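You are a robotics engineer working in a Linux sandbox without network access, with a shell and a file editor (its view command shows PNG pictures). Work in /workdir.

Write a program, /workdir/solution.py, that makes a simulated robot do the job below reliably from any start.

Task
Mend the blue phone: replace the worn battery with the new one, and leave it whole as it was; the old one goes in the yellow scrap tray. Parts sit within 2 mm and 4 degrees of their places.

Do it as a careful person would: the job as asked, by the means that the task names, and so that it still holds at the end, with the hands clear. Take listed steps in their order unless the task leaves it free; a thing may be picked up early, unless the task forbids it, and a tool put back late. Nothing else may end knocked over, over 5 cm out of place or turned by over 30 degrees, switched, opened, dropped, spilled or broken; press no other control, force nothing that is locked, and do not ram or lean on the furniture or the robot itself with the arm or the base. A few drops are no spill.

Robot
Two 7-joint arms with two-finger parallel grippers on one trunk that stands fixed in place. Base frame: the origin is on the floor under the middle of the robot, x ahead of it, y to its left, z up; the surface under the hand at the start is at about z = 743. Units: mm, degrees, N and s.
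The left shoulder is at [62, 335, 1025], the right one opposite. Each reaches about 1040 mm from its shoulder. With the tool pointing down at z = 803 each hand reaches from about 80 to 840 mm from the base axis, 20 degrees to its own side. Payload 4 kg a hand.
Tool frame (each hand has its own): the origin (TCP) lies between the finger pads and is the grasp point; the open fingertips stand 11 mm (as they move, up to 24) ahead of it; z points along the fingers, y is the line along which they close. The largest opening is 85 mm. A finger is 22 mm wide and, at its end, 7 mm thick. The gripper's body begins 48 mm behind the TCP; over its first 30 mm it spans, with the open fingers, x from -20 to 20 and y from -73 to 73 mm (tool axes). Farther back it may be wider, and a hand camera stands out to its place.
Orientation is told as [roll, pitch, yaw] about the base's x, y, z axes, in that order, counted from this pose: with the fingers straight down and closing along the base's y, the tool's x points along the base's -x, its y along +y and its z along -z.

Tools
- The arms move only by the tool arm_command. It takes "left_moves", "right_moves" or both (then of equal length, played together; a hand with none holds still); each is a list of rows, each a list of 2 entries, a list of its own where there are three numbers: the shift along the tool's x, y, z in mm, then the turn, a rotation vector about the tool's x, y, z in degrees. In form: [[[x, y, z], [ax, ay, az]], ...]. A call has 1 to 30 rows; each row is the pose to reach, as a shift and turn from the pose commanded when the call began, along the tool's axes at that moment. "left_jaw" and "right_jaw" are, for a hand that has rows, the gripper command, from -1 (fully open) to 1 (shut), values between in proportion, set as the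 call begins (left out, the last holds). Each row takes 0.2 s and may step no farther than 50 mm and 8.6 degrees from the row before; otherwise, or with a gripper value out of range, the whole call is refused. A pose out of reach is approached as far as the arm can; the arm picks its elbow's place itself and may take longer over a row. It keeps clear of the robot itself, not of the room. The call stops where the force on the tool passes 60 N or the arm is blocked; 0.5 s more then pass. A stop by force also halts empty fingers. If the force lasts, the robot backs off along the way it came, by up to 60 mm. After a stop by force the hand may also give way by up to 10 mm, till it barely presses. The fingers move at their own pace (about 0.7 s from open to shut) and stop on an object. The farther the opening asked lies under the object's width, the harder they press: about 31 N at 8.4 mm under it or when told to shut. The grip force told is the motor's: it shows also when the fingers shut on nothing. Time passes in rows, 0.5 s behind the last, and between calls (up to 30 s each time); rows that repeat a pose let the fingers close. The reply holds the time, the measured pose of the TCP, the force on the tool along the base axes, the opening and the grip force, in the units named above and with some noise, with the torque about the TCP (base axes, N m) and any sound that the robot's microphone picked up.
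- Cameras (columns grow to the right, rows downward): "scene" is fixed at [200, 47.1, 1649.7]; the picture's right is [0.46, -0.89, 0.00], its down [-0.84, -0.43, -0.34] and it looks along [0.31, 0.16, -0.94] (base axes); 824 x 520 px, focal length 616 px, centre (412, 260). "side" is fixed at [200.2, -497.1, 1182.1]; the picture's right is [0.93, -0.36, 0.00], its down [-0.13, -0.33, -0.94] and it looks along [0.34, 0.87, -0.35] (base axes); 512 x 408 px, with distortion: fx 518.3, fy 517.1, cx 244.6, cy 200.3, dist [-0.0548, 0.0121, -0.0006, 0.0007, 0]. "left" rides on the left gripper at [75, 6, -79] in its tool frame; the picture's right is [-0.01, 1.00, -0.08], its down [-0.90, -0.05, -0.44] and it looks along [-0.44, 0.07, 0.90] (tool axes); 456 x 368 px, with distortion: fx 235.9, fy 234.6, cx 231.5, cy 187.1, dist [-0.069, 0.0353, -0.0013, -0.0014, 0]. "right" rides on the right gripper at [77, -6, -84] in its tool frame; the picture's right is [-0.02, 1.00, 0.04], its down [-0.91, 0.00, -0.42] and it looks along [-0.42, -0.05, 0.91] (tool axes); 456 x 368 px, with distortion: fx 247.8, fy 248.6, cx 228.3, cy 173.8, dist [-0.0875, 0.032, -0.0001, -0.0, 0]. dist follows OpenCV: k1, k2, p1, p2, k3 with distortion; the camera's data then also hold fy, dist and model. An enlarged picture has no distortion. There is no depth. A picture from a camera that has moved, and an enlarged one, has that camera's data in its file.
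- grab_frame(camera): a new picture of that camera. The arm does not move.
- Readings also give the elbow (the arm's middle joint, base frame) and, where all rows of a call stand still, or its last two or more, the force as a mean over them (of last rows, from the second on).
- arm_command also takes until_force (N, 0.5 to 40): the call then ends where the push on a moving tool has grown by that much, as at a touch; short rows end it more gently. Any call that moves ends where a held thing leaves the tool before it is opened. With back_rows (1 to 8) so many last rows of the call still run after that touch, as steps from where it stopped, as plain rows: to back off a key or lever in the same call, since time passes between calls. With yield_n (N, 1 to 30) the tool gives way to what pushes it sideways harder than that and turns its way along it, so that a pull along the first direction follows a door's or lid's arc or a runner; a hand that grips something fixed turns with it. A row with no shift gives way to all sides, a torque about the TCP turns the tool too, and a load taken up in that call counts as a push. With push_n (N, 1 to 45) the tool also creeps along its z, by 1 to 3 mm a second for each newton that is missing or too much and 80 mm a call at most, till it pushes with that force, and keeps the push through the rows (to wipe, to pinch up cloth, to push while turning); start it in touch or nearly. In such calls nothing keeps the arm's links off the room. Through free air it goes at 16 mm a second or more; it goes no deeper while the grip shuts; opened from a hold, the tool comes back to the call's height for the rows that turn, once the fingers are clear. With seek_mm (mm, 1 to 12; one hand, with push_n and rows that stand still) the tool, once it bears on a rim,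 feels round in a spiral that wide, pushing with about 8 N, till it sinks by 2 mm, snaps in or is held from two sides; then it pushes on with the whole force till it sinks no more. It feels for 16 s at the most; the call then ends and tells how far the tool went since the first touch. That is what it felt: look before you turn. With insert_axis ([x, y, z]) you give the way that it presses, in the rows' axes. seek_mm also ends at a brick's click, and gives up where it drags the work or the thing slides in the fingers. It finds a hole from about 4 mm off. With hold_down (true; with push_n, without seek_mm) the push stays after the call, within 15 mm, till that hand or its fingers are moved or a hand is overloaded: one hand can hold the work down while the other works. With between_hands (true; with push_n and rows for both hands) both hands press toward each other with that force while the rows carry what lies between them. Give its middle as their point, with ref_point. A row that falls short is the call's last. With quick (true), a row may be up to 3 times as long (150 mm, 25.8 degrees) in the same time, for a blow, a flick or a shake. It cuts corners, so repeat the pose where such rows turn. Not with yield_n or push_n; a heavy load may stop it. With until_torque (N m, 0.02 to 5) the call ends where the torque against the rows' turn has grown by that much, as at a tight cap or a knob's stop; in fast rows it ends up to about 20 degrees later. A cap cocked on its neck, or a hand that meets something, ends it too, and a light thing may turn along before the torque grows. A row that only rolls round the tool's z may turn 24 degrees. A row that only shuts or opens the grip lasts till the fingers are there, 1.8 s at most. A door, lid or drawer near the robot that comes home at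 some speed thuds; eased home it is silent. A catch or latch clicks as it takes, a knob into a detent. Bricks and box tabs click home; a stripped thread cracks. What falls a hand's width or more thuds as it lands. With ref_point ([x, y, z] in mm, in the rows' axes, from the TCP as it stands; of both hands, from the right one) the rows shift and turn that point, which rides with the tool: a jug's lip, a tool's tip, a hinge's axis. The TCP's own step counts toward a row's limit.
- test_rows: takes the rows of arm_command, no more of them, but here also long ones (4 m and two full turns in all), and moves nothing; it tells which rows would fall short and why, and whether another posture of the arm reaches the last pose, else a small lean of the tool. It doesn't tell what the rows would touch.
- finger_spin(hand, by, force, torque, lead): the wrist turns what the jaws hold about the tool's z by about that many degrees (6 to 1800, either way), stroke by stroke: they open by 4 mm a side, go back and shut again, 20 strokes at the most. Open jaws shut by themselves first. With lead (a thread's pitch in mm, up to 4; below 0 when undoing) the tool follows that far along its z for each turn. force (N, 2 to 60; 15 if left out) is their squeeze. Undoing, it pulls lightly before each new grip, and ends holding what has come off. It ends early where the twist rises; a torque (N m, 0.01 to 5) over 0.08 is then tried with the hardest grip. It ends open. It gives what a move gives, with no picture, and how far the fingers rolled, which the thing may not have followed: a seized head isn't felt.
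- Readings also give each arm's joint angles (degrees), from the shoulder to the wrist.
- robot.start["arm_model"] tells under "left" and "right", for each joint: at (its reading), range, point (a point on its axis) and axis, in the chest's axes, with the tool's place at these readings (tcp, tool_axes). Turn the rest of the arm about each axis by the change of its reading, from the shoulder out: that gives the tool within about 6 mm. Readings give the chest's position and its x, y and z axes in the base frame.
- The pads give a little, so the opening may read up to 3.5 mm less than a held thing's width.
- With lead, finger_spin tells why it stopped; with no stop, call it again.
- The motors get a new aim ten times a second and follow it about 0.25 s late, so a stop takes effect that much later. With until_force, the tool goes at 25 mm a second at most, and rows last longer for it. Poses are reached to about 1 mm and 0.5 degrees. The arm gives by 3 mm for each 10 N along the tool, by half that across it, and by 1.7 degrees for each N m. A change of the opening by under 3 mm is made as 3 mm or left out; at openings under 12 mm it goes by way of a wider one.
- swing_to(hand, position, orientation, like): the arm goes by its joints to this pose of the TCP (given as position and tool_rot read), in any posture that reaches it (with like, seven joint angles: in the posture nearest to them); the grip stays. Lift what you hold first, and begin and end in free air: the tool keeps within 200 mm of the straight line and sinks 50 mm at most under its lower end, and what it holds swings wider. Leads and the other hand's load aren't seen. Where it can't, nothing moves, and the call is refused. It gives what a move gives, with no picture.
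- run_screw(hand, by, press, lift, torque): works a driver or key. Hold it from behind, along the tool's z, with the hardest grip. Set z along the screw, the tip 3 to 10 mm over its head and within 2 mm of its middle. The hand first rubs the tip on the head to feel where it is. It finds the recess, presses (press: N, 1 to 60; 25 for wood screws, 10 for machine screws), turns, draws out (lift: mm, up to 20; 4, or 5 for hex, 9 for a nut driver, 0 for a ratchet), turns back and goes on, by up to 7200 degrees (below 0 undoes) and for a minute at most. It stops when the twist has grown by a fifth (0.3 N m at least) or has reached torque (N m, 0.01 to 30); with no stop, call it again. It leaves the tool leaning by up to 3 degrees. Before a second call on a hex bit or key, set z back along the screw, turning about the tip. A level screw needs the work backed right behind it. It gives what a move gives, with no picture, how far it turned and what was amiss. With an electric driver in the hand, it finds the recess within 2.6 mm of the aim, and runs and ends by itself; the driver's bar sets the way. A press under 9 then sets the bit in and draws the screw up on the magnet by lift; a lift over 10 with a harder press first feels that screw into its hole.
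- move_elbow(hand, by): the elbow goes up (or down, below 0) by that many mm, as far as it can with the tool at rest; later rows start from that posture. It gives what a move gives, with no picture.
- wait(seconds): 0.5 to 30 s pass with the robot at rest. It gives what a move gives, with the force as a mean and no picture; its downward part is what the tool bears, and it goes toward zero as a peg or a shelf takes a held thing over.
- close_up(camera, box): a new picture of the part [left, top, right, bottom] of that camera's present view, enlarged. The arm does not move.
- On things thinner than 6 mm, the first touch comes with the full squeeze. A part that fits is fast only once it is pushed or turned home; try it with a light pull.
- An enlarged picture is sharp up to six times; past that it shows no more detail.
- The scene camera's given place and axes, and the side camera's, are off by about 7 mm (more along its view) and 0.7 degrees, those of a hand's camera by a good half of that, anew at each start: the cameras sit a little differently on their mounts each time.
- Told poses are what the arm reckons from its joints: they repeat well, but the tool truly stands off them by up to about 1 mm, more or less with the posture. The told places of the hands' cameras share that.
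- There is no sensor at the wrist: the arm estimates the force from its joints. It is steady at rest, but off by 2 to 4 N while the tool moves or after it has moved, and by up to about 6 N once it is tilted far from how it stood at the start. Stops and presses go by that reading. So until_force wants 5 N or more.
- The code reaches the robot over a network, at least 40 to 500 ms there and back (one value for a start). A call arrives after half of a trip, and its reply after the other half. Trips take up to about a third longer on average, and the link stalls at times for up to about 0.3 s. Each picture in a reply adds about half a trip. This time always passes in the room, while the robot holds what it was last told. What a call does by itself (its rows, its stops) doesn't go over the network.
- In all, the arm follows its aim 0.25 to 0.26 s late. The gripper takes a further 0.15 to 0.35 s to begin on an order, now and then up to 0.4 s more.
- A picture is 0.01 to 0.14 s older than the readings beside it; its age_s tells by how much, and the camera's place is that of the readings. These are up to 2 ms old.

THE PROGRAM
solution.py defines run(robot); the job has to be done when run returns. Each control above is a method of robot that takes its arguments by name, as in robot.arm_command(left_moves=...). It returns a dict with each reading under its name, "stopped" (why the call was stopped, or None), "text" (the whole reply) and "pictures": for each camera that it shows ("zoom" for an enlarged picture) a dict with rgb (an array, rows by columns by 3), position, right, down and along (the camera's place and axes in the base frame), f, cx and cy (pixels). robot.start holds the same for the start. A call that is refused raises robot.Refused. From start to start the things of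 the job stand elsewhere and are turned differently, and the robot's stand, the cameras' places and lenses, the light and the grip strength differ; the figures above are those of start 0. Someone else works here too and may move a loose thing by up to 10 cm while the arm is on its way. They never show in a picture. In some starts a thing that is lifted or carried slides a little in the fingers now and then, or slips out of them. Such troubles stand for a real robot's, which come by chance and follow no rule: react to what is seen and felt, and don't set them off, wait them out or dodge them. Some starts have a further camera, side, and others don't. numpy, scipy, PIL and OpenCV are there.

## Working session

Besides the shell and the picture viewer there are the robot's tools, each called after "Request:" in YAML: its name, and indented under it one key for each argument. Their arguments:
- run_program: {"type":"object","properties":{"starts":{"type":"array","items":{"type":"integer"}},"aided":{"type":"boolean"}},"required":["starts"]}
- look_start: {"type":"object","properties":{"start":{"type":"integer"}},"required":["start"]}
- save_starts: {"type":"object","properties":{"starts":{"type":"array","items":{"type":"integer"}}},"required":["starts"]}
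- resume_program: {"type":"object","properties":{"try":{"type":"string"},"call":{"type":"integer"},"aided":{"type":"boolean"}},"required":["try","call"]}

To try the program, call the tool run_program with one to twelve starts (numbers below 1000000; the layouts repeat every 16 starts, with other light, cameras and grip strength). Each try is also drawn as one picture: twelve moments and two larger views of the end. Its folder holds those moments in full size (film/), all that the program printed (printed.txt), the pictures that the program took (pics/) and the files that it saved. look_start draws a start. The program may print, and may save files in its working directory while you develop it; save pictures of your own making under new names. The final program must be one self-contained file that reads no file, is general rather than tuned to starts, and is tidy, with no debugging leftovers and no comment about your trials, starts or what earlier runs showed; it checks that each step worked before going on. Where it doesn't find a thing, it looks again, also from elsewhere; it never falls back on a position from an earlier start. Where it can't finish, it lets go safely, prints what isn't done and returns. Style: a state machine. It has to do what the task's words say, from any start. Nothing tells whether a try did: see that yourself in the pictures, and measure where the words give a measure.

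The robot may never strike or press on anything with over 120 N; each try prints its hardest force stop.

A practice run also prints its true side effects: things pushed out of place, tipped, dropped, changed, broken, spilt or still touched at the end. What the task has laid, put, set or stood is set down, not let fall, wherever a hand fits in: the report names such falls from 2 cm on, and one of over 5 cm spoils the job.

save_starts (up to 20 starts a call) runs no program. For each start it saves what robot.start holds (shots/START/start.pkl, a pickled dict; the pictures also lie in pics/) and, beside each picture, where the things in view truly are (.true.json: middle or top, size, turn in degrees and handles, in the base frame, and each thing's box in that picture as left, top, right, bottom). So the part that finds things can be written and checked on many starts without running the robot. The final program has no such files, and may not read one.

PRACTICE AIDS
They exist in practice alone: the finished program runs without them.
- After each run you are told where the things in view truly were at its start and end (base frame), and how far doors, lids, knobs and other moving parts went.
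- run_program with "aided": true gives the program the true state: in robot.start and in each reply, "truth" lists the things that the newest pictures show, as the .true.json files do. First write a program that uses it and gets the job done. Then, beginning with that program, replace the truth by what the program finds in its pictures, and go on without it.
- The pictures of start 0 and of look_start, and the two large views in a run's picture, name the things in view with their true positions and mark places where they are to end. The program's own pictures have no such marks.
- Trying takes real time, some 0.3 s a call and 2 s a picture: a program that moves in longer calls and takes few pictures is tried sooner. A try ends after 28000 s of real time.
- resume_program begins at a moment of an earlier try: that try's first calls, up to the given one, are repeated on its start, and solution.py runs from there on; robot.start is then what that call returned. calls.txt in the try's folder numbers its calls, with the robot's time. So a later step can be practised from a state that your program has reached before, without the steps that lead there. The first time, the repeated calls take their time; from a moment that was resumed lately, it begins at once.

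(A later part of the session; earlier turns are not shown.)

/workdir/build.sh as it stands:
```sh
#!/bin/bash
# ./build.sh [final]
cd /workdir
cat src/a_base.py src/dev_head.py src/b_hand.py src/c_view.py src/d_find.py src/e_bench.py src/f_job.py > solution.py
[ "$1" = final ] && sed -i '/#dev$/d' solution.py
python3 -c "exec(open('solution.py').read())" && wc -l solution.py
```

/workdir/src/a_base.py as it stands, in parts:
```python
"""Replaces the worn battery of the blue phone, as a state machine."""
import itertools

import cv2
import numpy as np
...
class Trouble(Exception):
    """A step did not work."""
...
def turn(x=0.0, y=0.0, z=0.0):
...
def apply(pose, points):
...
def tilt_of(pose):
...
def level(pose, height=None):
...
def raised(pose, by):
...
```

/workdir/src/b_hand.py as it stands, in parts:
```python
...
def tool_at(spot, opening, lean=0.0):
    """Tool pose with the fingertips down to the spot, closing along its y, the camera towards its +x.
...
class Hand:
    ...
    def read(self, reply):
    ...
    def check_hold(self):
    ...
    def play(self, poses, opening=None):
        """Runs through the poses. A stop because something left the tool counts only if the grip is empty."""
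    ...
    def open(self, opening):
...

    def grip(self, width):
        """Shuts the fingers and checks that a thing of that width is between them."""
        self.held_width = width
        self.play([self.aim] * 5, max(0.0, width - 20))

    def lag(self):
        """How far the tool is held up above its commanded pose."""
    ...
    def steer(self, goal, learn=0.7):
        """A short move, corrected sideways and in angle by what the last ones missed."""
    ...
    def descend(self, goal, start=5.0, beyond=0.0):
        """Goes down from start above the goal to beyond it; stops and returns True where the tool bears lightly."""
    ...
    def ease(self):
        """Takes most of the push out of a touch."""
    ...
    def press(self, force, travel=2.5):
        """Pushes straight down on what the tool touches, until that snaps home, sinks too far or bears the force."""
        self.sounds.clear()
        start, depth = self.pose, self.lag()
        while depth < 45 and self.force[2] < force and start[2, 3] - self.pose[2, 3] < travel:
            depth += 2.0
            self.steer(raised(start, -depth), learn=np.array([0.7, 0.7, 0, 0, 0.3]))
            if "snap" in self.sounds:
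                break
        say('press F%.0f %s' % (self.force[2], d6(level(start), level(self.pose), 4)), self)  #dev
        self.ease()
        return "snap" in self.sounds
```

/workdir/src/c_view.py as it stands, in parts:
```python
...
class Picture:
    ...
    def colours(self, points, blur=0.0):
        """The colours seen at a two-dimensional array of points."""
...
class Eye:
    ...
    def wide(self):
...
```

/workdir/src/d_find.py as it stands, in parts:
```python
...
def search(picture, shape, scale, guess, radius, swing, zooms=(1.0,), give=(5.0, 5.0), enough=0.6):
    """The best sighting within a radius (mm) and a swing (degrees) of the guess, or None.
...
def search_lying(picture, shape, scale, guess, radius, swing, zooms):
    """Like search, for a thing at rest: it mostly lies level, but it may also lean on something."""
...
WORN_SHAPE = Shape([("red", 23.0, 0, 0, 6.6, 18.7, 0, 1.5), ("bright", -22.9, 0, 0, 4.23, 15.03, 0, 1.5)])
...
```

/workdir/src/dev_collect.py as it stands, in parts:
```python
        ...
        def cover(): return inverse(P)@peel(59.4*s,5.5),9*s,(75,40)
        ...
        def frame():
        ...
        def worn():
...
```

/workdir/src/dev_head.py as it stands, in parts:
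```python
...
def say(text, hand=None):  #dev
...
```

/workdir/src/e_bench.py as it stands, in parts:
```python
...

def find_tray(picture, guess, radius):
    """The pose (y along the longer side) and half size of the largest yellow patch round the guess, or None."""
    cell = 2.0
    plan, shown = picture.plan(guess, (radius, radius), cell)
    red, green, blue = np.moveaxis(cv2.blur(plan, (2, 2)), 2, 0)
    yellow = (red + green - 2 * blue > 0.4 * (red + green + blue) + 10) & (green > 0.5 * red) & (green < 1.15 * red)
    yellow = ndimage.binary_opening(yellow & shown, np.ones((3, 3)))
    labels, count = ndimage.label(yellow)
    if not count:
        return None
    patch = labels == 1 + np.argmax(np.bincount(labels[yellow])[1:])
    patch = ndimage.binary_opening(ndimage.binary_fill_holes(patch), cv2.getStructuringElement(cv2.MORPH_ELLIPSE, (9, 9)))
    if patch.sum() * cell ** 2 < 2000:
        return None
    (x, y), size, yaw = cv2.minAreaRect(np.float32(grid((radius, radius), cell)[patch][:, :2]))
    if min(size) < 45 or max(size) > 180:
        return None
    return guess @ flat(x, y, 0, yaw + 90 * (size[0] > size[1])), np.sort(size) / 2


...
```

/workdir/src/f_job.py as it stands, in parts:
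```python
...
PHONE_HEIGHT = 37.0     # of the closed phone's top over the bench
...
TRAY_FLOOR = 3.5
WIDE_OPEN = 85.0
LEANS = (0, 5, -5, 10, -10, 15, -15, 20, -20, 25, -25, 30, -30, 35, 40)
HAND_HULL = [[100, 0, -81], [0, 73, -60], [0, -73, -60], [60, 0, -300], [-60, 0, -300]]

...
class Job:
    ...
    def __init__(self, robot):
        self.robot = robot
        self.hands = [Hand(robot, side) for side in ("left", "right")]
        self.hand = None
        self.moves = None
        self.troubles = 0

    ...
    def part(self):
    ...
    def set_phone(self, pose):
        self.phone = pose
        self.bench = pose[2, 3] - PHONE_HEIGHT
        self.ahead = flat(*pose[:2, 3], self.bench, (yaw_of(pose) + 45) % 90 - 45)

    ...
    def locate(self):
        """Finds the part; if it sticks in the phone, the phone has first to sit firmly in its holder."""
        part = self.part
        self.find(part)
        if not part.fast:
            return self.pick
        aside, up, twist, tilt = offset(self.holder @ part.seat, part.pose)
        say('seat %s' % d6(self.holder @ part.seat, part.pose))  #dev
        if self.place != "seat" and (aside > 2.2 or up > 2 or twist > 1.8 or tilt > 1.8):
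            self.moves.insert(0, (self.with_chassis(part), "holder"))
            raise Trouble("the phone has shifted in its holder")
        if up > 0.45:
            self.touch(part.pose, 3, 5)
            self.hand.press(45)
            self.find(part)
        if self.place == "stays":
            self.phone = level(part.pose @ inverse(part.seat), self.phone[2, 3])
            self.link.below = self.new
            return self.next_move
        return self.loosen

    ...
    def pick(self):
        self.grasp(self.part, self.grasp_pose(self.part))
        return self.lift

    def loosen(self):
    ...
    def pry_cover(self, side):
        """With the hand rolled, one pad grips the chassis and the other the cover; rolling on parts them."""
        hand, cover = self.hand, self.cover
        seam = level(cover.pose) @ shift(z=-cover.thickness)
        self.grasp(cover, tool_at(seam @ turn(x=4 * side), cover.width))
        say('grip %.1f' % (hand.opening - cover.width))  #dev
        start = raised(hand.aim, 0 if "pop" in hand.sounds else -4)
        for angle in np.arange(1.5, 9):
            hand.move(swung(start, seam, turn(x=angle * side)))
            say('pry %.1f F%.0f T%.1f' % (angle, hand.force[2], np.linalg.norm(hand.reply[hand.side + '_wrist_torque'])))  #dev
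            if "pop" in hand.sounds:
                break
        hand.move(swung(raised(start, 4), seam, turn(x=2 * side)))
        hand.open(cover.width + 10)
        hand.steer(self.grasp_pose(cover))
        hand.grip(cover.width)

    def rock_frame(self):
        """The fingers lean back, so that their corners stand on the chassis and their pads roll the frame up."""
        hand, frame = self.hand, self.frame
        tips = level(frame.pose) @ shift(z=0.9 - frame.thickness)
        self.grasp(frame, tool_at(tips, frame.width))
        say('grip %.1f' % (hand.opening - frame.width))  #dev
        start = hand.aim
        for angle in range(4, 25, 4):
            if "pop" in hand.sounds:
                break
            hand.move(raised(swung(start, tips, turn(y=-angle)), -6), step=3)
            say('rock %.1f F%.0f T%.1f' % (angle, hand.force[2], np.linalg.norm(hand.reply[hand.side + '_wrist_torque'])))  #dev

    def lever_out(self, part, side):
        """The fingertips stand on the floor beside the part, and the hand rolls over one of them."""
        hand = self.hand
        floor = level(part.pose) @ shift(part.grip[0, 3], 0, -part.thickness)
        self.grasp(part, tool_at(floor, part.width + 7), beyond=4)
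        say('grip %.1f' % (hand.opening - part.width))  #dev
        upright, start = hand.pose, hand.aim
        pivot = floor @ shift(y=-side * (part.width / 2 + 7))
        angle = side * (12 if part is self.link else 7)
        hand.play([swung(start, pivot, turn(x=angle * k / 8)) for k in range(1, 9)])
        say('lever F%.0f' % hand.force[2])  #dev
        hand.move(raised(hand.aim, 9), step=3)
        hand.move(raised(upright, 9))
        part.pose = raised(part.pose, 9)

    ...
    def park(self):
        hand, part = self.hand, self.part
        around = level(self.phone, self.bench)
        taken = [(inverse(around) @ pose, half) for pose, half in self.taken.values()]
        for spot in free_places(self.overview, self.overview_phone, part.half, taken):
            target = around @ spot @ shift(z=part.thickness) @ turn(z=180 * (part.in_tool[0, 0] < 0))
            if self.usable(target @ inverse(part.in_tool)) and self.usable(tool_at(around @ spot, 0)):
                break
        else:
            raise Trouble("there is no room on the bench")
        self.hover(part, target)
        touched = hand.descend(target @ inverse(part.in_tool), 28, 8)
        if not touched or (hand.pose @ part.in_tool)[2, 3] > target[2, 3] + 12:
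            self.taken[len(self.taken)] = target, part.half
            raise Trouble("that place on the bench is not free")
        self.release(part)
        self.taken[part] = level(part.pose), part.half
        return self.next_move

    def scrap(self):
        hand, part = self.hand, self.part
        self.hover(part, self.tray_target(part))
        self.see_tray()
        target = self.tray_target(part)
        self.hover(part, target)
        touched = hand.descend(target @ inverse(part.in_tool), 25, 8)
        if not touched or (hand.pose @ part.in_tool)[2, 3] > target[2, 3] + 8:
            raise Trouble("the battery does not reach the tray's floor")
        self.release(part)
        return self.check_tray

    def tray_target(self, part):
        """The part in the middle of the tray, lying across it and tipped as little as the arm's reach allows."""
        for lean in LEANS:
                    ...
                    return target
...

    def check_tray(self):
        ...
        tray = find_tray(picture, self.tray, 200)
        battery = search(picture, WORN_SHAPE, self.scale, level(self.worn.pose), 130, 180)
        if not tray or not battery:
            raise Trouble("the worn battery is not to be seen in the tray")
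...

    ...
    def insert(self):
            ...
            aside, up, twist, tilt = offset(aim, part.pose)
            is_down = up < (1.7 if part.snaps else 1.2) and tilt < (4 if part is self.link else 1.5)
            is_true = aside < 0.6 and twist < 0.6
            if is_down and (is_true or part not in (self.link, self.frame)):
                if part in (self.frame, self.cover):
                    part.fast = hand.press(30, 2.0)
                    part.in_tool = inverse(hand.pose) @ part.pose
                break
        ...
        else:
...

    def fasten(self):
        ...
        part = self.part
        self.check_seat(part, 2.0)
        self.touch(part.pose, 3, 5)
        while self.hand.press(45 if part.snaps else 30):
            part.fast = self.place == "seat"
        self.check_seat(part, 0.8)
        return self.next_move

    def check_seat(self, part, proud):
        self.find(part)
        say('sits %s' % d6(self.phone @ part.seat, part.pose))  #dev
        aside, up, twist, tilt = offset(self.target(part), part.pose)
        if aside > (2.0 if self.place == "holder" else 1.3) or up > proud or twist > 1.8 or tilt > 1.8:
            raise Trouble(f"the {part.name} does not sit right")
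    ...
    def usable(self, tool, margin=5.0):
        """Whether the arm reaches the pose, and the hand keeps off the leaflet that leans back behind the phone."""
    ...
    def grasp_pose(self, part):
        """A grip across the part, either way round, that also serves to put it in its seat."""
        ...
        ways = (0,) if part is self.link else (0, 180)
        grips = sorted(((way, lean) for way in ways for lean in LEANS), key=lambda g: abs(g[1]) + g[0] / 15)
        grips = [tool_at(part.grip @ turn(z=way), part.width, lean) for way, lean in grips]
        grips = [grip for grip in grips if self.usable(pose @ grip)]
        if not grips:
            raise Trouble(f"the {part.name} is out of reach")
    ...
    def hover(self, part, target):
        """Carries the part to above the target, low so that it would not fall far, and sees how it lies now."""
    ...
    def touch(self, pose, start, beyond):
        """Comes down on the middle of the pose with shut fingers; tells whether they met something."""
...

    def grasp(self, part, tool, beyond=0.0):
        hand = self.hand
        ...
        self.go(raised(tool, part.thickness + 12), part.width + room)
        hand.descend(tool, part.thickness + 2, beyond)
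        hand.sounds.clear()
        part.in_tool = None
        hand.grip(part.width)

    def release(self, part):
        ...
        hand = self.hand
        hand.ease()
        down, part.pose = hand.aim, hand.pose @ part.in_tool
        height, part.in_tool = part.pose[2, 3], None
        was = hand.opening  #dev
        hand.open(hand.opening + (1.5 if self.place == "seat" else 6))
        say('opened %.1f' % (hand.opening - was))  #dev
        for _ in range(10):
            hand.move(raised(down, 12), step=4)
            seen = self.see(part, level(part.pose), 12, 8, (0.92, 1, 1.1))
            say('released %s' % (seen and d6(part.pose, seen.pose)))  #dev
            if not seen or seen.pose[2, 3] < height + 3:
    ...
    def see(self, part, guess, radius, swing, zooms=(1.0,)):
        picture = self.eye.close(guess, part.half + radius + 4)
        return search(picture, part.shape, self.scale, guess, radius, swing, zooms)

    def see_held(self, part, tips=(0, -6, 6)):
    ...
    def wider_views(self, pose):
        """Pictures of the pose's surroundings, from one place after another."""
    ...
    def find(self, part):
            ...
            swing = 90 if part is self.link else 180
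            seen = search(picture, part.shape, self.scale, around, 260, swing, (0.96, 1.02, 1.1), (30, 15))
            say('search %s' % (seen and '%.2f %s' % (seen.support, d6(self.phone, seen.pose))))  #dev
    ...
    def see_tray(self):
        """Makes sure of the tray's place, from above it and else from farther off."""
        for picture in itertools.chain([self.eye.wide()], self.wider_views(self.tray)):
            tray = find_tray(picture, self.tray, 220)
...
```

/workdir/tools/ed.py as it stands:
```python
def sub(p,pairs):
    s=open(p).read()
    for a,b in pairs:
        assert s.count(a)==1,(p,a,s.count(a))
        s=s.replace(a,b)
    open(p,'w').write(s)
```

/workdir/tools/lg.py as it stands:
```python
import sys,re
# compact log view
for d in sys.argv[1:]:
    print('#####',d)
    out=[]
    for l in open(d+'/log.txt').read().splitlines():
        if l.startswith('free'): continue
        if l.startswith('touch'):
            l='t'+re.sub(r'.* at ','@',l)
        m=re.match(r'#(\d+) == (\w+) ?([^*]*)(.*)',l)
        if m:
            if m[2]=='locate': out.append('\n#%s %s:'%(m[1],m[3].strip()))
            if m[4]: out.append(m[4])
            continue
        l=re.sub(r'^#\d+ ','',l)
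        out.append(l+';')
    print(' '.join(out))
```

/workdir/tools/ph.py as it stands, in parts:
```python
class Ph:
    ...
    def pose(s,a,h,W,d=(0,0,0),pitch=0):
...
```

```bash
cd /workdir && python3 - <<'E'
exec(open('tools/ed.py').read())
sub('src/b_hand.py',[
('''    def grip(self, width):
        """Shuts the fingers and checks that a thing of that width is between them."""
        self.held_width = width
        self.play([self.aim] * 5, max(0.0, width - 20))
''','''    def grip(self, width, squeeze):
        """Closes the fingers to that much under the width, and checks that such a thing is between them."""
        self.play([self.aim] * 5, max(0.0, width - squeeze))
        self.held_width = width
        say('grip %.1f %.0fN' % (self.opening - width, self.reply[self.side + '_finger_force']))  #dev
        self.check_hold()
'''),
('''        self.sounds.clear()
        start, depth = self.pose, self.lag()
        while depth < 45 and self.force[2] < force and start[2, 3] - self.pose[2, 3] < travel:
            depth += 2.0
            self.steer(raised(start, -depth), learn=np.array([0.7, 0.7, 0, 0, 0.3]))
            if "snap" in self.sounds:
                break
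''','''        start, depth, heard = self.pose, self.lag(), len(self.sounds)
        while depth < 50 and self.force[2] < force and start[2, 3] - self.pose[2, 3] < travel:
            depth += 2.0
            self.steer(raised(start, -depth), learn=np.array([0.7, 0.7, 0, 0, 0.3]))
            if "snap" in self.sounds[heard:]:
                break
'''),
('''        return "snap" in self.sounds
''','''        return "snap" in self.sounds[heard:]

    def heard_it_catch(self):
        """Whether the last sound of a snap fit was that of one closing."""
        return [sound for sound in self.sounds if sound in ("snap", "pop")][-1:] == ["snap"]
'''),
])
sub('src/e_bench.py',[
('''def find_tray(''','''def is_yellow(colours):
    red, green, blue = np.moveaxis(colours, -1, 0)
    return (red + green - 2 * blue > 0.4 * (red + green + blue) + 10) & (green > 0.5 * red) & (green < 1.15 * red)


def find_tray('''),
('''    red, green, blue = np.moveaxis(cv2.blur(plan, (2, 2)), 2, 0)
    yellow = (red + green - 2 * blue > 0.4 * (red + green + blue) + 10) & (green > 0.5 * red) & (green < 1.15 * red)
    yellow = ndimage.binary_opening(yellow & shown, np.ones((3, 3)))
''','''    yellow = ndimage.binary_opening(is_yellow(cv2.blur(plan, (2, 2))) & shown, np.ones((3, 3)))
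'''),
])
sub('src/f_job.py',[
('WIDE_OPEN = 85.0\n','WIDE_OPEN = 85.0\nFIRM, GENTLE = 20.0, 3.0    # how far under a part\'s width the fingers are told to close\n'),
('''        self.hand = None
''','''        self.hand = None
        self.scale = 1.0
'''),
('self.bench = pose[2, 3] - PHONE_HEIGHT','self.bench = pose[2, 3] - PHONE_HEIGHT * self.scale'),
('''        part = self.part
        self.find(part)
        if not part.fast:
''','''        part = self.part
        if self.place == "tray":
            self.see_tray()
        self.find(part)
        if not part.fast:
'''),
('''            self.hand.press(45)
            self.find(part)
''','''            self.press_home(part)
            self.find(part)
'''),
('''            self.touch(part.pose, 3, 5)
            self.press_home''','''            self.press_home'''),
('''        self.grasp(self.part, self.grasp_pose(self.part))
        return self.lift
''','''        """Takes a loose part. The link is so low that the fingers feel their way down to what it lies on."""
        self.grasp(self.part, self.grasp_pose(self.part), GENTLE, beyond=5 if self.part is self.link else 0)
        return self.lift
'''),
('''tool_at(seam @ turn(x=4 * side), cover.width))
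        say('grip %.1f' % (hand.opening - cover.width))  #dev
''','''tool_at(seam @ turn(x=4 * side), cover.width), FIRM)
'''),
('''        hand.open(cover.width + 10)
        hand.steer(self.grasp_pose(cover))
        hand.grip(cover.width)
''','''        self.regrip(cover)
'''),
('''tool_at(tips, frame.width))
        say('grip %.1f' % (hand.opening - frame.width))  #dev
''','''tool_at(tips, frame.width), FIRM)
'''),
('''
    def lever_out(''','''        hand.ease()
        self.regrip(frame)

    def regrip(self, part):
        """Lets go of the chassis, and takes the loosened part alone."""
        self.hand.open(part.width + 8)
        self.hand.steer(self.grasp_pose(part))
        self.hand.grip(part.width, FIRM)

    def lever_out('''),
('''part.width + 7), beyond=4)
        say('grip %.1f' % (hand.opening - part.width))  #dev
''','''part.width + 7), FIRM, beyond=4, press=True)
'''),
('''        self.hover(part, self.tray_target(part))
        self.see_tray()
        target = self.tray_target(part)
        self.hover(part, target)
''','''        target = self.tray_target(part)
        self.hover(part, target)
        if not self.over_tray(target):
            self.see_tray()
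            target = self.tray_target(part)
            self.hover(part, target)
'''),
('''            raise Trouble("the battery does not reach the tray's floor")
''','''            self.see_tray()
            raise Trouble("the battery does not reach the tray's floor")
'''),
('''    def tray_target(self''','''    def over_tray(self, target):
        """Whether the tray's floor shows on both sides of the place, ahead of the fingers."""
        ahead = -np.sign(self.hand.pose[:3, 0] @ target[:3, 0])
        points = [[[ahead * x, y, 0] for x in range(20, 36, 3)] for y in (-42, -36, 36, 42)]
        yellow = is_yellow(self.eye.wide().colours(apply(level(target, self.bench + TRAY_FLOOR), points), 1.0))
        say('yellow %.2f' % yellow.mean())  #dev
        return yellow.mean() > 0.9

    def tray_target(self'''),
('''        battery = search(picture, WORN_SHAPE, self.scale, level(self.worn.pose), 130, 180)
''','''        battery = search_lying(picture, WORN_SHAPE, self.scale, level(self.worn.pose), 130, 180, (1.0,))
'''),
('''        self.hover(part, target)
        nudges''','''        self.hover(part, target)
        hand.sounds.clear()
        nudges'''),
('''            is_down = up < (1.7 if part.snaps else 1.2) and tilt < (4 if part is self.link else 1.5)
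            is_true = aside < 0.6 and twist < 0.6
''','''            is_down = up < 2.8 and tilt < 4 if part is self.link else up < (1.7 if part.snaps else 1.4) and tilt < 1.5
            is_true = aside < 0.7 and twist < 0.7
'''),
('''                if part in (self.frame, self.cover):
                    part.fast = hand.press(30, 2.0)
''','''                if part in (self.new, self.frame, self.cover):
                    hand.press(20, 2.0)
'''),
('''        self.check_seat(part, 2.0)
        self.touch(part.pose, 3, 5)
        while self.hand.press(45 if part.snaps else 30):
            part.fast = self.place == "seat"
        self.check_seat(part, 0.8)
        return self.next_move

    def check_seat(self, part, proud):
        self.find(part)
''','''        self.check_seat(part, 2.4, 3.0)
        self.press_home(part)
        self.check_seat(part, 1.0 if self.hand.heard_it_catch() or not part.snaps else 0.5, 1.4)
        return self.next_move

    def press_home(self, part):
        self.touch(part.pose, 3, 5)
        while self.hand.press(50):
            pass

    def check_seat(self, part, proud, slant):
        part.fast = self.place == "seat" and self.hand.heard_it_catch()
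        self.find(part)
'''),
('up > proud or twist > 1.8 or tilt > 1.8','up > proud or twist > 2 or tilt > slant'),
('''        grips = sorted(((way, lean) for way in ways for lean in LEANS), key=lambda g: abs(g[1]) + g[0] / 15)
        grips = [tool_at(part.grip @ turn(z=way), part.width, lean) for way, lean in grips]
        grips = [grip for grip in grips if self.usable(pose @ grip)]
''','''        grips = [tool_at(part.grip @ turn(z=way), part.width, lean) for way in ways for lean in LEANS]
        grips.sort(key=lambda grip: tilt_of(pose @ grip @ turn(x=180)) + 12 * (grip[0, 0] < 0))
        grips = [grip for grip in grips if self.usable(pose @ grip)]
'''),
('''    def grasp(self, part, tool, beyond=0.0):''','''    def grasp(self, part, tool, squeeze, beyond=0.0, press=False):'''),
('''        hand.descend(tool, part.thickness + 2, beyond)
''','''        if hand.descend(tool, part.thickness + 2, beyond) and not press:
            hand.ease()
'''),
('''        hand.grip(part.width)
''','''        hand.grip(part.width, squeeze)
'''),
('''        was = hand.opening  #dev
''',''),
('''        say('opened %.1f' % (hand.opening - was))  #dev
''',''),
('''        return search(picture, part.shape, self.scale, guess, radius, swing, zooms)
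''','''        return search_lying(picture, part.shape, self.scale, guess, radius, swing, zooms)
'''),
('''seen = search(picture, part.shape, self.scale, around, 260, swing, (0.96, 1.02, 1.1), (30, 15))''','''seen = search_lying(picture, part.shape, self.scale, around, 260, swing, (0.96, 1.02, 1.1))'''),
('''itertools.chain([self.eye.wide()], self.wider_views(self.tray))''','self.wider_views(self.tray)'),
])
sub('src/a_base.py',[('import itertools\n\n','')])
E
grep -n "def tool_at" -A8 src/b_hand.py | tail -3; ./build.sh
```

```text
19-    return spot @ shift(z=corner) @ turn(y=-lean) @ turn(x=180) @ shift(z=-tip_length(opening))
20-
21-
1237 solution.py
```

```bash
cd /workdir && sed -i 's/ahead = -np.sign(self.hand.pose/ahead = np.sign(self.hand.pose/' src/f_job.py && ./build.sh
```

```text
1237 solution.py
```

Request:
run_program:
  starts: [11,14,1,2,6,7,8,10]

```text
start 11: the program ran to its end; ended at 1067 s after 846 calls; force stops 0; side effects: none; picture: runs/035_start11/film.png
truly, at the start (base frame, mm): new battery middle [723.0, -322.0, 753.0], turned 81.0 degrees; phone chassis middle [713.0, -130.0, 766.0], turned -98.0 degrees; blue back cover middle [713.0, -130.0, 770.0], turned -98.0 degrees; scrap top [587.0, -270.0, 740.0], turned 71.0 degrees; blue parts board middle [724.0, 87.0, 740.0], turned -66.0 degrees; yellow scrap tray middle [587.0, -270.0, 749.0], turned 71.0 degrees; blue cleaning caddy middle [586.0, -602.0, 756.0], turned -98.0 degrees; small display middle [716.0, 294.0, 751.0], turned -147.0 degrees; clear screen lens middle [680.0, 350.0, 751.0], turned -147.0 degrees; small battery board middle [730.0, -295.0, 743.0], turned 75.0 degrees
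truly, at the end (base frame, mm): new battery middle [704.0, -128.0, 768.0], turned -98.0 degrees; phone chassis middle [713.0, -130.0, 766.0], turned -98.0 degrees; blue back cover middle [713.0, -130.0, 770.0], turned -98.0 degrees; worn battery middle [587.0, -269.0, 743.0], turned -108.0 degrees; scrap top [587.0, -270.0, 740.0], turned 71.0 degrees; yellow scrap tray middle [587.0, -270.0, 749.0], turned 71.0 degrees; blue parts board middle [724.0, 87.0, 740.0], turned -66.0 degrees; small battery board middle [730.0, -295.0, 743.0], turned 75.0 degrees; white keymat middle [644.0, 406.0, 753.0], turned -147.0 degrees; leaflet middle [966.0, -118.0, 871.0], turned -99.0 degrees
the whole phone came up with the back cover; putting it back
The battery is replaced, the phone is closed and the worn battery lies in the tray.

start 14: the program ran to its end; ended at 681 s after 646 calls; force stops 0; side effects: none; picture: runs/035_start14/film.png
truly, at the start (base frame, mm): new battery middle [547.0, 208.0, 762.0], turned 93.0 degrees; phone chassis middle [698.0, 283.0, 774.0], turned -78.0 degrees; blue back cover middle [698.0, 283.0, 777.0], turned -78.0 degrees; scrap top [769.0, 155.0, 751.0], turned -95.0 degrees; small battery board middle [558.0, 173.0, 753.0], turned -68.0 degrees; blue parts board middle [626.0, 511.0, 750.0], turned -112.0 degrees
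truly, at the end (base frame, mm): new battery middle [690.0, 281.0, 775.0], turned -78.0 degrees; phone chassis middle [698.0, 283.0, 774.0], turned -78.0 degrees; amber flex link middle [689.0, 281.0, 776.0], turned -78.0 degrees; blue back cover middle [698.0, 283.0, 777.0], turned -78.0 degrees; worn battery middle [770.0, 156.0, 753.0], turned -95.0 degrees; scrap top [769.0, 155.0, 751.0], turned -95.0 degrees; small battery board middle [558.0, 173.0, 753.0], turned -68.0 degrees; yellow scrap tray middle [769.0, 155.0, 760.0], turned -95.0 degrees; blue parts board middle [626.0, 511.0, 750.0], turned -112.0 degrees; leaflet middle [920.0, 453.0, 882.0], turned -73.0 degrees
The battery is replaced, the phone is closed and the worn battery lies in the tray.

start 1: the program ran to its end; ended at 658 s after 632 calls; force stops 0; side effects: none; picture: runs/035_start1/film.png
truly, at the start (base frame, mm): new battery middle [435.0, 90.0, 762.0], turned -83.0 degrees; phone chassis middle [595.0, 164.0, 774.0], turned -88.0 degrees; blue back cover middle [595.0, 164.0, 778.0], turned -88.0 degrees; scrap top [637.0, 5.0, 750.0], turned -98.0 degrees; blue parts board middle [562.0, 360.0, 750.0], turned -89.0 degrees; small battery board middle [426.0, 56.0, 753.0], turned -99.0 degrees; yellow scrap tray middle [637.0, 5.0, 759.0], turned -98.0 degrees; blue cleaning caddy middle [553.0, -323.0, 767.0], turned -88.0 degrees; white keymat middle [501.0, 590.0, 763.0], turned -73.0 degrees; leaflet middle [830.0, 180.0, 884.0], turned -92.0 degrees; clear screen lens middle [565.0, 609.0, 761.0], turned -73.0 degrees
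truly, at the end (base frame, mm): new battery middle [585.0, 163.0, 776.0], turned -88.0 degrees; phone chassis middle [595.0, 164.0, 774.0], turned -88.0 degrees; amber flex link middle [585.0, 164.0, 777.0], turned -88.0 degrees; blue back cover middle [595.0, 164.0, 778.0], turned -88.0 degrees; worn battery middle [635.0, 3.0, 753.0], turned 81.0 degrees; scrap top [636.0, 5.0, 751.0], turned -98.0 degrees; small battery board middle [426.0, 56.0, 753.0], turned -99.0 degrees; blue parts board middle [562.0, 360.0, 750.0], turned -89.0 degrees; yellow scrap tray middle [636.0, 5.0, 759.0], turned -98.0 degrees; blue cleaning caddy middle [553.0, -323.0, 767.0], turned -88.0 degrees; leaflet middle [830.0, 180.0, 884.0], turned -92.0 degrees; white spray bottle middle [686.0, -514.0, 799.0], turned -81.0 degrees
The battery is replaced, the phone is closed and the worn battery lies in the tray.

start 2: the program ran to its end; ended at 808 s after 660 calls; force stops 0; side effects: none; picture: runs/035_start2/film.png
truly, at the start (base frame, mm): new battery middle [465.0, -47.0, 752.0], turned 111.0 degrees; phone chassis middle [570.0, 108.0, 765.0], turned -90.0 degrees; blue back cover middle [570.0, 108.0, 768.0], turned -90.0 degrees; scrap top [621.0, -27.0, 740.0], turned -78.0 degrees; small battery board middle [471.0, -84.0, 743.0], turned -77.0 degrees; blue parts board middle [545.0, 346.0, 739.0], turned -56.0 degrees; yellow scrap tray middle [621.0, -27.0, 748.0], turned -78.0 degrees; leaflet middle [806.0, 185.0, 871.0], turned -92.0 degrees; blue cleaning caddy middle [471.0, -368.0, 755.0], turned -90.0 degrees
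truly, at the end (base frame, mm): new battery middle [560.0, 108.0, 766.0], turned -90.0 degrees; phone chassis middle [570.0, 108.0, 765.0], turned -90.0 degrees; amber flex link middle [560.0, 109.0, 767.0], turned -91.0 degrees; blue back cover middle [570.0, 108.0, 768.0], turned -90.0 degrees; worn battery middle [621.0, -25.0, 742.0], turned 102.0 degrees; scrap top [621.0, -26.0, 740.0], turned -78.0 degrees; small battery board middle [471.0, -84.0, 743.0], turned -77.0 degrees; yellow scrap tray middle [621.0, -26.0, 748.0], turned -78.0 degrees; blue parts board middle [545.0, 346.0, 739.0], turned -56.0 degrees; blue cleaning caddy middle [471.0, -368.0, 755.0], turned -90.0 degrees; white spray bottle middle [661.0, -529.0, 792.0], turned -90.0 degrees; leaflet middle [806.0, 185.0, 871.0], turned -92.0 degrees; small wooden rack middle [631.0, -597.0, 775.0], turned -90.0 degrees
The battery is replaced, the phone is closed and the worn battery lies in the tray.

start 6: the program ran to its end; ended at 767 s after 614 calls; force stops 0; side effects: none; picture: runs/035_start6/film.png
truly, at the start (base frame, mm): new battery middle [478.0, 132.0, 759.0], turned -119.0 degrees; phone chassis middle [579.0, 258.0, 771.0], turned -79.0 degrees; blue back cover middle [579.0, 258.0, 775.0], turned -79.0 degrees; scrap top [652.0, 98.0, 749.0], turned -93.0 degrees; blue parts board middle [567.0, 463.0, 748.0], turned -125.0 degrees; small display middle [532.0, 682.0, 759.0], turned -100.0 degrees; clear screen lens middle [466.0, 693.0, 759.0], turned -100.0 degrees; white keymat middle [399.0, 705.0, 761.0], turned -100.0 degrees; small battery board middle [466.0, 97.0, 751.0], turned -106.0 degrees; red front cover middle [508.0, 763.0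, 755.0], turned -100.0 degrees; wide parts board middle [478.0, 766.0, 751.0], turned -100.0 degrees; silver arrow pad middle [408.0, 780.0, 761.0], turned -100.0 degrees; leaflet middle [833.0, 223.0, 880.0], turned -81.0 degrees; yellow scrap tray middle [652.0, 98.0, 757.0], turned -93.0 degrees
truly, at the end (base frame, mm): new battery middle [570.0, 257.0, 773.0], turned -79.0 degrees; phone chassis middle [579.0, 258.0, 771.0], turned -79.0 degrees; amber flex link middle [570.0, 257.0, 774.0], turned -79.0 degrees; blue back cover middle [579.0, 258.0, 775.0], turned -79.0 degrees; worn battery middle [651.0, 97.0, 751.0], turned 87.0 degrees; scrap top [652.0, 98.0, 749.0], turned -93.0 degrees; small battery board middle [466.0, 97.0, 751.0], turned -106.0 degrees; yellow scrap tray middle [652.0, 98.0, 757.0], turned -93.0 degrees; blue parts board middle [567.0, 463.0, 748.0], turned -125.0 degrees; leaflet middle [833.0, 223.0, 880.0], turned -81.0 degrees
The battery is replaced, the phone is closed and the worn battery lies in the tray.

start 7: the program ran to its end; ended at 879 s after 620 calls; force stops 0; side effects: none; picture: runs/035_start7/film.png
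truly, at the start (base frame, mm): new battery middle [512.0, -20.0, 762.0], turned 124.0 degrees; phone chassis middle [654.0, 99.0, 775.0], turned -86.0 degrees; blue back cover middle [654.0, 99.0, 779.0], turned -86.0 degrees; scrap top [700.0, -29.0, 751.0], turned -66.0 degrees; blue parts board middle [642.0, 326.0, 751.0], turned -26.0 degrees; white keymat middle [556.0, 551.0, 763.0], turned -78.0 degrees; small battery board middle [522.0, -49.0, 754.0], turned -65.0 degrees; clear screen lens middle [619.0, 564.0, 762.0], turned -78.0 degrees; blue cleaning caddy middle [622.0, -391.0, 768.0], turned -83.0 degrees; small display middle [683.0, 577.0, 762.0], turned -78.0 degrees; silver arrow pad middle [536.0, 628.0, 764.0], turned -78.0 degrees; yellow scrap tray middle [700.0, -29.0, 760.0], turned -66.0 degrees; wide parts board middle [604.0, 640.0, 754.0], turned -78.0 degrees; red front cover middle [631.0, 647.0, 757.0], turned -78.0 degrees; leaflet middle [901.0, 163.0, 888.0], turned -89.0 degrees
truly, at the end (base frame, mm): new battery middle [645.0, 98.0, 777.0], turned -86.0 degrees; phone chassis middle [654.0, 99.0, 775.0], turned -86.0 degrees; amber flex link middle [644.0, 99.0, 778.0], turned -87.0 degrees; blue back cover middle [654.0, 99.0, 779.0], turned -86.0 degrees; worn battery middle [702.0, -29.0, 754.0], turned -66.0 degrees; scrap top [700.0, -29.0, 751.0], turned -66.0 degrees; small battery board middle [522.0, -49.0, 754.0], turned -65.0 degrees; yellow scrap tray middle [700.0, -29.0, 760.0], turned -66.0 degrees; blue parts board middle [642.0, 326.0, 751.0], turned -26.0 degrees; blue cleaning caddy middle [622.0, -391.0, 768.0], turned -83.0 degrees; leaflet middle [901.0, 163.0, 888.0], turned -89.0 degrees
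The battery is replaced, the phone is closed and the worn battery lies in the tray.

start 8: the program ran to its end; ended at 404 s after 339 calls; force stops 0; side effects: none; picture: runs/035_start8/film.png
truly, at the start (base frame, mm): new battery middle [786.0, -45.0, 750.0], turned -120.0 degrees; phone chassis middle [697.0, 68.0, 763.0], turned -78.0 degrees; blue back cover middle [697.0, 68.0, 767.0], turned -78.0 degrees; scrap top [601.0, -116.0, 738.0], turned -46.0 degrees; blue parts board middle [619.0, 241.0, 737.0], turned 60.0 degrees; white keymat middle [635.0, 494.0, 750.0], turned -32.0 degrees; silver arrow pad middle [567.0, 532.0, 750.0], turned -32.0 degrees; clear screen lens middle [669.0, 547.0, 748.0], turned -32.0 degrees; yellow scrap tray middle [601.0, -116.0, 747.0], turned -46.0 degrees; wide parts board middle [604.0, 588.0, 740.0], turned -32.0 degrees; red front cover middle [617.0, 612.0, 743.0], turned -32.0 degrees; small display middle [702.0, 601.0, 748.0], turned -32.0 degrees; green main board middle [554.0, 651.0, 748.0], turned -32.0 degrees; leaflet middle [927.0, 149.0, 862.0], turned -69.0 degrees
truly, at the end (base frame, mm): new battery middle [786.0, -45.0, 750.0], turned -120.0 degrees; phone chassis middle [697.0, 68.0, 763.0], turned -78.0 degrees; amber flex link middle [539.0, 34.0, 736.0], turned -78.0 degrees; black inner frame middle [652.0, 277.0, 744.0], turned -118.0 degrees; blue back cover middle [607.0, 204.0, 745.0], turned -118.0 degrees; worn battery middle [586.0, -97.0, 740.0], turned -52.0 degrees; scrap top [601.0, -116.0, 738.0], turned -46.0 degrees; yellow scrap tray middle [601.0, -116.0, 747.0], turned -46.0 degrees; blue parts board middle [619.0, 241.0, 737.0], turned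 60.0 degrees; small battery board middle [785.0, -78.0, 740.0], turned -96.0 degrees; leaflet middle [927.0, 149.0, 862.0], turned -69.0 degrees
scrap: the part is not between the fingers
locate: the worn battery is out of reach
locate: the worn battery is out of reach
locate: the worn battery is out of reach
locate: the worn battery is out of reach
locate: the worn battery is out of reach
locate: the worn battery is out of reach
locate: the worn battery is out of reach
locate: the worn battery is out of reach
locate: the worn battery is out of reach
locate: the worn battery is out of reach
locate: the worn battery is out of reach
Not done: worn battery to the tray, new battery to the seat, flex link to the seat, inner frame to the seat, back cover to the seat

start 10: the program ran to its end; ended at 1190 s after 1088 calls; force stops 0; side effects: none; picture: runs/035_start10/film.png
truly, at the start (base frame, mm): new battery middle [519.0, 7.0, 749.0], turned 69.0 degrees; phone chassis middle [689.0, 27.0, 763.0], turned -95.0 degrees; blue back cover middle [689.0, 27.0, 767.0], turned -95.0 degrees; scrap top [709.0, -118.0, 737.0], turned -84.0 degrees; small battery board middle [517.0, -26.0, 740.0], turned -90.0 degrees; blue parts board middle [672.0, 253.0, 737.0], turned -96.0 degrees; yellow scrap tray middle [709.0, -118.0, 746.0], turned -84.0 degrees; small display middle [658.0, 450.0, 748.0], turned -149.0 degrees; clear screen lens middle [625.0, 505.0, 748.0], turned -149.0 degrees
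truly, at the end (base frame, mm): new battery middle [680.0, 27.0, 765.0], turned -96.0 degrees; phone chassis middle [689.0, 27.0, 763.0], turned -96.0 degrees; amber flex link middle [679.0, 28.0, 766.0], turned -96.0 degrees; black inner frame middle [689.0, 27.0, 766.0], turned -95.0 degrees; blue back cover middle [689.0, 27.0, 767.0], turned -95.0 degrees; worn battery middle [712.0, -119.0, 740.0], turned -84.0 degrees; scrap top [709.0, -118.0, 737.0], turned -84.0 degrees; small battery board middle [517.0, -26.0, 740.0], turned -90.0 degrees; yellow scrap tray middle [709.0, -118.0, 746.0], turned -84.0 degrees; blue parts board middle [672.0, 253.0, 737.0], turned -96.0 degrees; blue cleaning caddy middle [557.0, -494.0, 755.0], turned -73.0 degrees; leaflet middle [935.0, 57.0, 873.0], turned -92.0 degrees
locate: the phone has shifted in its holder
insert: the part is not between the fingers
looking for the new battery
fasten: the flex link does not sit right
The battery is replaced, the phone is closed and the worn battery lies in the tray.
```

```bash
cd /workdir; python3 tools/lg.py runs/035_start10 | cut -c1-900; python3 tools/lg.py runs/035_start8 | grep worn | head -2;  python3 tools/lg.py runs/035_start11 | grep "cover>bench"; grep -h yellow runs/035*/log.txt | tr '\n' ' '
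```

```text
##### runs/035_start10
t@-1.5 F6; cal s1.011 left (689.8 26.1 770.9 -5.3) mount (1.7 -3.8 5.6 -.3 .3 -.3) res [0.11 0.09 0.08 0.11] grip 18; 
#6 back cover>bench: seat (.1 .1 -.3 0 0 0); grip 0.8 28N *pop; pry 1.5 F0 T0.4 *snap; grip 0.4 28N *pop *pop *pop; held (1.9 .4 .9 .2 -5.0 -.1); rest 1.00 (.4 .5 1.4 .3); t@5.3 F5; released (0 -.4 -.4 0 -.1 0); 
#11 inner frame>bench: seat (.7 .1 2.4 0 0 .4); TROUBLE the phone has shifted in its holder; 
#12 phone>holder: grip 0.8 18N; held (1.4 .3 1.1 -.3 -5.4 .3); t@1.8 F4; insert (.4 -.3 2.1 .1 -.2 -.1); t@1.8 F4; insert (.4 -.3 2.0 -.1 0 .3); t@2.3 F3; insert (-.1 -.2 1.8 0 .3 -.1); t@2.1 F2; insert (0 .4 1.8 0 0 .1); t@2.0 F6; insert (.2 -.7 2.1 -.1 0 0); t@2.3 F4; insert (.6 .1 2.1 0 0 .2); t@2.3 F2; insert (.1 -.5 2.0 0 .2 0); t@1.8 F5; insert (-.2 -.7 1.9 -.1 .1 .1); t@2.2 F3; insert (.4 -.3 2.1 .1 -.2 .3); t@2.1 F6; released (.1 -.1 -.2 .1 .1 .1); sits (-.2 .1 2.3 0 0 .4); t@0.3 F5; press F21 (.3 -.4 -1.5 .1) *snap; press F45 (-.3 .2 -1.9 -.1) *snap; press F50 (0 -.4 -.8 0); sits (.1 0 -.1 0 0 -.8); 
#36 inner frame>bench: seat (.4 -.1 -.2 0 0 -.8); grip 0.4 28N; rock 4.0 F12 T0.6; rock 8.0 F10 T0.5 *pop; grip 0.4 28N; held (1.3 .2 1.2 .1 -5.4 -.1); rest 1.00 (-.1 .2 -.1 -.1); t@5.4 F7; released (.1 -.2 .5 -.1 .1 -.5); 
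#41 flex link>bench: seat (.1 .1 -.2 0 0 0); t@0.4 F7; grip 0.2 28N; lever F6 *pop; held (-.9 -1.0 .5 -2.7 .9 .2); rest 1.00 (-.1 .3 -.3 -.1); t@-0.0 F6; released (.1 .5 -.9 .1 .1 0); 
#46 worn battery>tray: tray (1.0 -2.0 0 180.0) [45. 58.]; seat (.2 .1 .1 0 0 0); t@0.3 F6; grip 0.4 28N; lever F6; held (-1.0 .5 .4 .1 -.3 -.2); rest 1.00 (-.1 0 -.2 -.1); yellow 0.88; tray (1.0 2.0 0 180.0) [45. 58.]; t@-0.4 F8; released (-2.3 -.5 -13.5 .4 25.2 .2); in tray (-1.9 2.5 7.4 5.2 -2.9 -179.5); 
#56 battery bay>stays: seat (.3 -.1 -.3 0 0 -.1); 
#57 new battery>seat: grip 0.8 19N; held (0 -.1 .1 0 -.1 0); NOT SEEN HELD; t@-0.3 F5; NOT SEEN HELD; insert (.8 .1 -.3 0 -.3 0); TROUBLE the part is not between the fingers; 
#61 new battery>seat: search 1.00 (-75.2 -11.3 -5.2 -3.1 -7.0 52.5); grip 0.4 19N; held (.2 0 -.1 -.5 .2 -.1); t@0.2 F7; insert (.1 .1 -.2 .2 .1 0); press F21 (.1 0 -.2 -.1); released (.2 -.1 .3 -.2 -.1 0); sits (.3 .1 .2 0 0 0); t@0.2 F3; press F50 (0 0 -.3 0); sits (.5 -.1 -.1 0 0 0); 
#70 flex link>seat: t@-0.6 F8; grip 0.2 17N; held (-.2 -.3 -.1 -1.6 -.3 -1.1); t@-1.0 F9; insert (0 -.1 .8 -.2 -1.7 .1); released (.2 -.5 11.0 .2 1.6 -1.1); released (-.1 -.1 11.2 .2 1.6 -.7); released (-.2 -.1 11.3 .2 1.6 -.7); released (.1 -.1 11.5 .2 1.6 -.7); released (0 0 11.4 .2 1.6 -.7); released (0 0 11.3 .2 1.6 -.7); released (0 0 10.9 .2 1.6 -.7); released (-.1 -.1 11.4 .2 1.6 -.8); released (.1 0 11.0 .2 1.6 -.7); released (0 0 11.2 .2 1.6 -.7); sits (27.4 2.9 2.5 .6 1.3 -13.8); TROUBLE the flex link does not sit right; 
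#86 flex link>seat: t@0.3 F8; grip 0.2 16N; held (.2 .1 .2 .1 -1.7 -.8); t@-0.5 F6; insert (0 .3 .7 -.8 -1.2 -.1); released (-.3 -.1 .1 .8 1.2 -1.0); sits (0 -.1 .9 0 0 -1.1); t@-0.7 F5; press F52 (.3 -.6 -.7 -.1) *snap; sits (-.4 0 -.3 0 0 -1.0); 
#93 inner frame>seat: grip 0.4 17N; held (1.4 .2 .7 .1 -5.2 0); t@0.7 F4; insert (.1 .1 .6 -.1 0 .2); press F15 (1.3 -.4 -4.3 0); released (-.3 .3 .4 .1 0 0); sits (-.2 .4 1.3 0 0 .3); t@0.2 F4; press F44 (-.4 .5 -1.9 -.1) *snap; press F51 (-.1 -.8 -.7 .1); sits (0 .2 -.2 0 0 .3); 
#100 back cover>seat: grip 0.4 19N; held (2.0 .1 .8 -.1 -4.6 .1); t@0.5 F5; insert (.5 0 .7 .2 .3 0); press F6 (-.6 -.2 -1.1 0) *snap; released (-.7 -.1 -.7 -.2 -.3 0); sits (-.1 .2 -.2 0 0 .2); t@0.3 F7; press F52 (0 -.1 -.4 0); sits (-.2 .1 -.3 0 0 .2); end;
#21 worn battery>tray: tray (-2.0 0 0 0) [48. 62.]; seat (.6 -.1 .1 0 0 .1); t@-0.1 F6; grip 0.3 62N; lever F5; held (-.2 .4 -.3 .1 -.3 0); rest 1.00 (.2 -.1 .2 0); yellow 0.71; tray (1.0 0 0 0) [49. 62.]; TROUBLE the part is not between the fingers; 
#29 worn battery>tray: tray (-1.0 0 0 180.0) [49. 62.]; TROUBLE the worn battery is out of reach; 
#6 back cover>bench: seat (0 -.2 .1 0 0 0); grip 0.7 97N; pry 1.5 F5 T0.6 *pop; grip 0.3 96N *snap; held (-.1 .1 1.6 .3 0 0); rest None *pop; t@1.0 F3; insert (.2 .2 1.1 0 .2 0); released (.2 -.1 -.1 .2 -.4 .1); sits (0 .4 1.1 0 0 -.1); t@0.2 F5; press F41 (-.3 .1 -1.8 0) *snap; press F52 (0 -.2 -.9 0); sits (.1 -.2 0 0 0 .1); 
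#14 back cover>bench: seat (0 -.1 -.1 0 0 .1); grip 0.7 96N; pry 1.5 F7 T0.6; pry 2.5 F8 T0.2 *pop; grip 0.3 97N; held (0 .4 .2 .3 0 0); rest 1.00 (.2 -.5 .5 .1); t@-0.2 F4; released (.2 0 -.2 0 0 -.2); 
#27 yellow 1.00 #52 yellow 0.88 #35 yellow 0.00 #27 yellow 0.00 #27 yellow 1.00 #27 yellow 1.00 #27 yellow 0.42 #27 yellow 0.71 
```

```bash
cd /workdir && python3 tools/lg.py runs/034_start{3,4,9} runs/035_start{14,1,2,6,7,8} | grep -E "cover>bench|frame>bench" | sed -E 's/seat \([^)]*\); //; s/held \([^)]*\)/held/; s/t@.*//; s/ T[0-9.]+//g'; python3 tools/pp.py /tmp/a.png 035_start11:35 035_start14:27 035_start7:27 035_start8:27 035_start10:76,59
```

```text
#6 back cover>bench: grip 0.3; pry 1.5 F9 *pop *pop; *snap held; rest 1.00 (.5 -.3 -.4 .0); 
#11 inner frame>bench: grip -0.1; rock 4.0 F7; rock 8.0 F12 *pop; held; rest 1.00 (.6 .1 0 .1); 
#6 back cover>bench: grip 0.5; pry 1.5 F10 *pop *pop; *snap held; rest 1.00 (.2 -.2 .0 -.1); 
#11 inner frame>bench: grip 0.2; rock 4.0 F11; rock 8.0 F10 *pop; held; rest 1.00 (.2 .2 .1 .1); 
#6 back cover>bench: grip 0.6; pry 1.5 F8 *pop *pop; *snap held; rest 1.00 (.2 -.3 0 .1); 
#11 inner frame>bench: grip -0.2; rock 4.0 F11; rock 8.0 F14 *pop; held; rest 1.00 (.3 -.1 .1 .0); 
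#6 back cover>bench: grip 0.5 69N; pry 1.5 F6 *pop; grip 0.2 69N *snap; held *pop; rest 1.00 (.1 .2 .2 -.1); 
#11 inner frame>bench: grip 0.1 69N; rock 4.0 F10; rock 8.0 F14 *pop; grip 0.1 69N; held; rest 1.00 (-.1 .1 .1 0); 
#6 back cover>bench: grip 0.7 63N; pry 1.5 F9 *pop *pop; grip 0.4 64N *snap; held; rest 1.00 (-.2 -.3 -.1 .1); 
#11 inner frame>bench: grip 0.2 64N; rock 4.0 F11; rock 8.0 F12; rock 12.0 F15 *pop; grip 0.2 63N; held; rest 1.00 (-.2 -.1 0 -.1); 
#6 back cover>bench: grip 0.8 71N; pry 1.5 F8; pry 2.5 F10 *pop *pop; grip 0.4 71N *snap; held; rest 1.00 (.2 -.4 -.4 .1); 
#11 inner frame>bench: grip 0.3 71N; rock 4.0 F10; rock 8.0 F16 *pop; grip -0.1 71N; held; rest 1.00 (.1 .2 -.1 0); 
#6 back cover>bench: grip 0.6 37N; pry 1.5 F7; pry 2.5 F10 *pop *pop; grip 0.3 37N *snap *snap *pop; held; rest 1.00 (.2 -.5 -.2 0); 
#11 inner frame>bench: grip -0.2 37N; rock 4.0 F12; rock 8.0 F11 *pop; grip -0.2 36N *snap; held *pop; rest 1.00 (.1 -.1 0 0); 
#6 back cover>bench: grip 0.6 89N; pry 1.5 F6 *pop *pop; grip -0.1 90N *snap; held; rest 1.00 (0 .2 0 -.1); 
#11 inner frame>bench: grip 0.4 90N; rock 4.0 F8; rock 8.0 F15 *pop; grip -0.0 90N; held; rest 1.00 (.1 .5 0 -.1); 
#6 back cover>bench: grip 0.5 62N; pry 1.5 F9 *pop *pop; grip 0.1 62N *snap; held; rest 1.00 (.3 -.5 -.1 0); 
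#11 inner frame>bench: grip 0.2 61N; rock 4.0 F7; rock 8.0 F8; rock 12.0 F11 *pop; grip 0.2 62N; held; rest 1.00 (.3 -.1 .2 0); 
```

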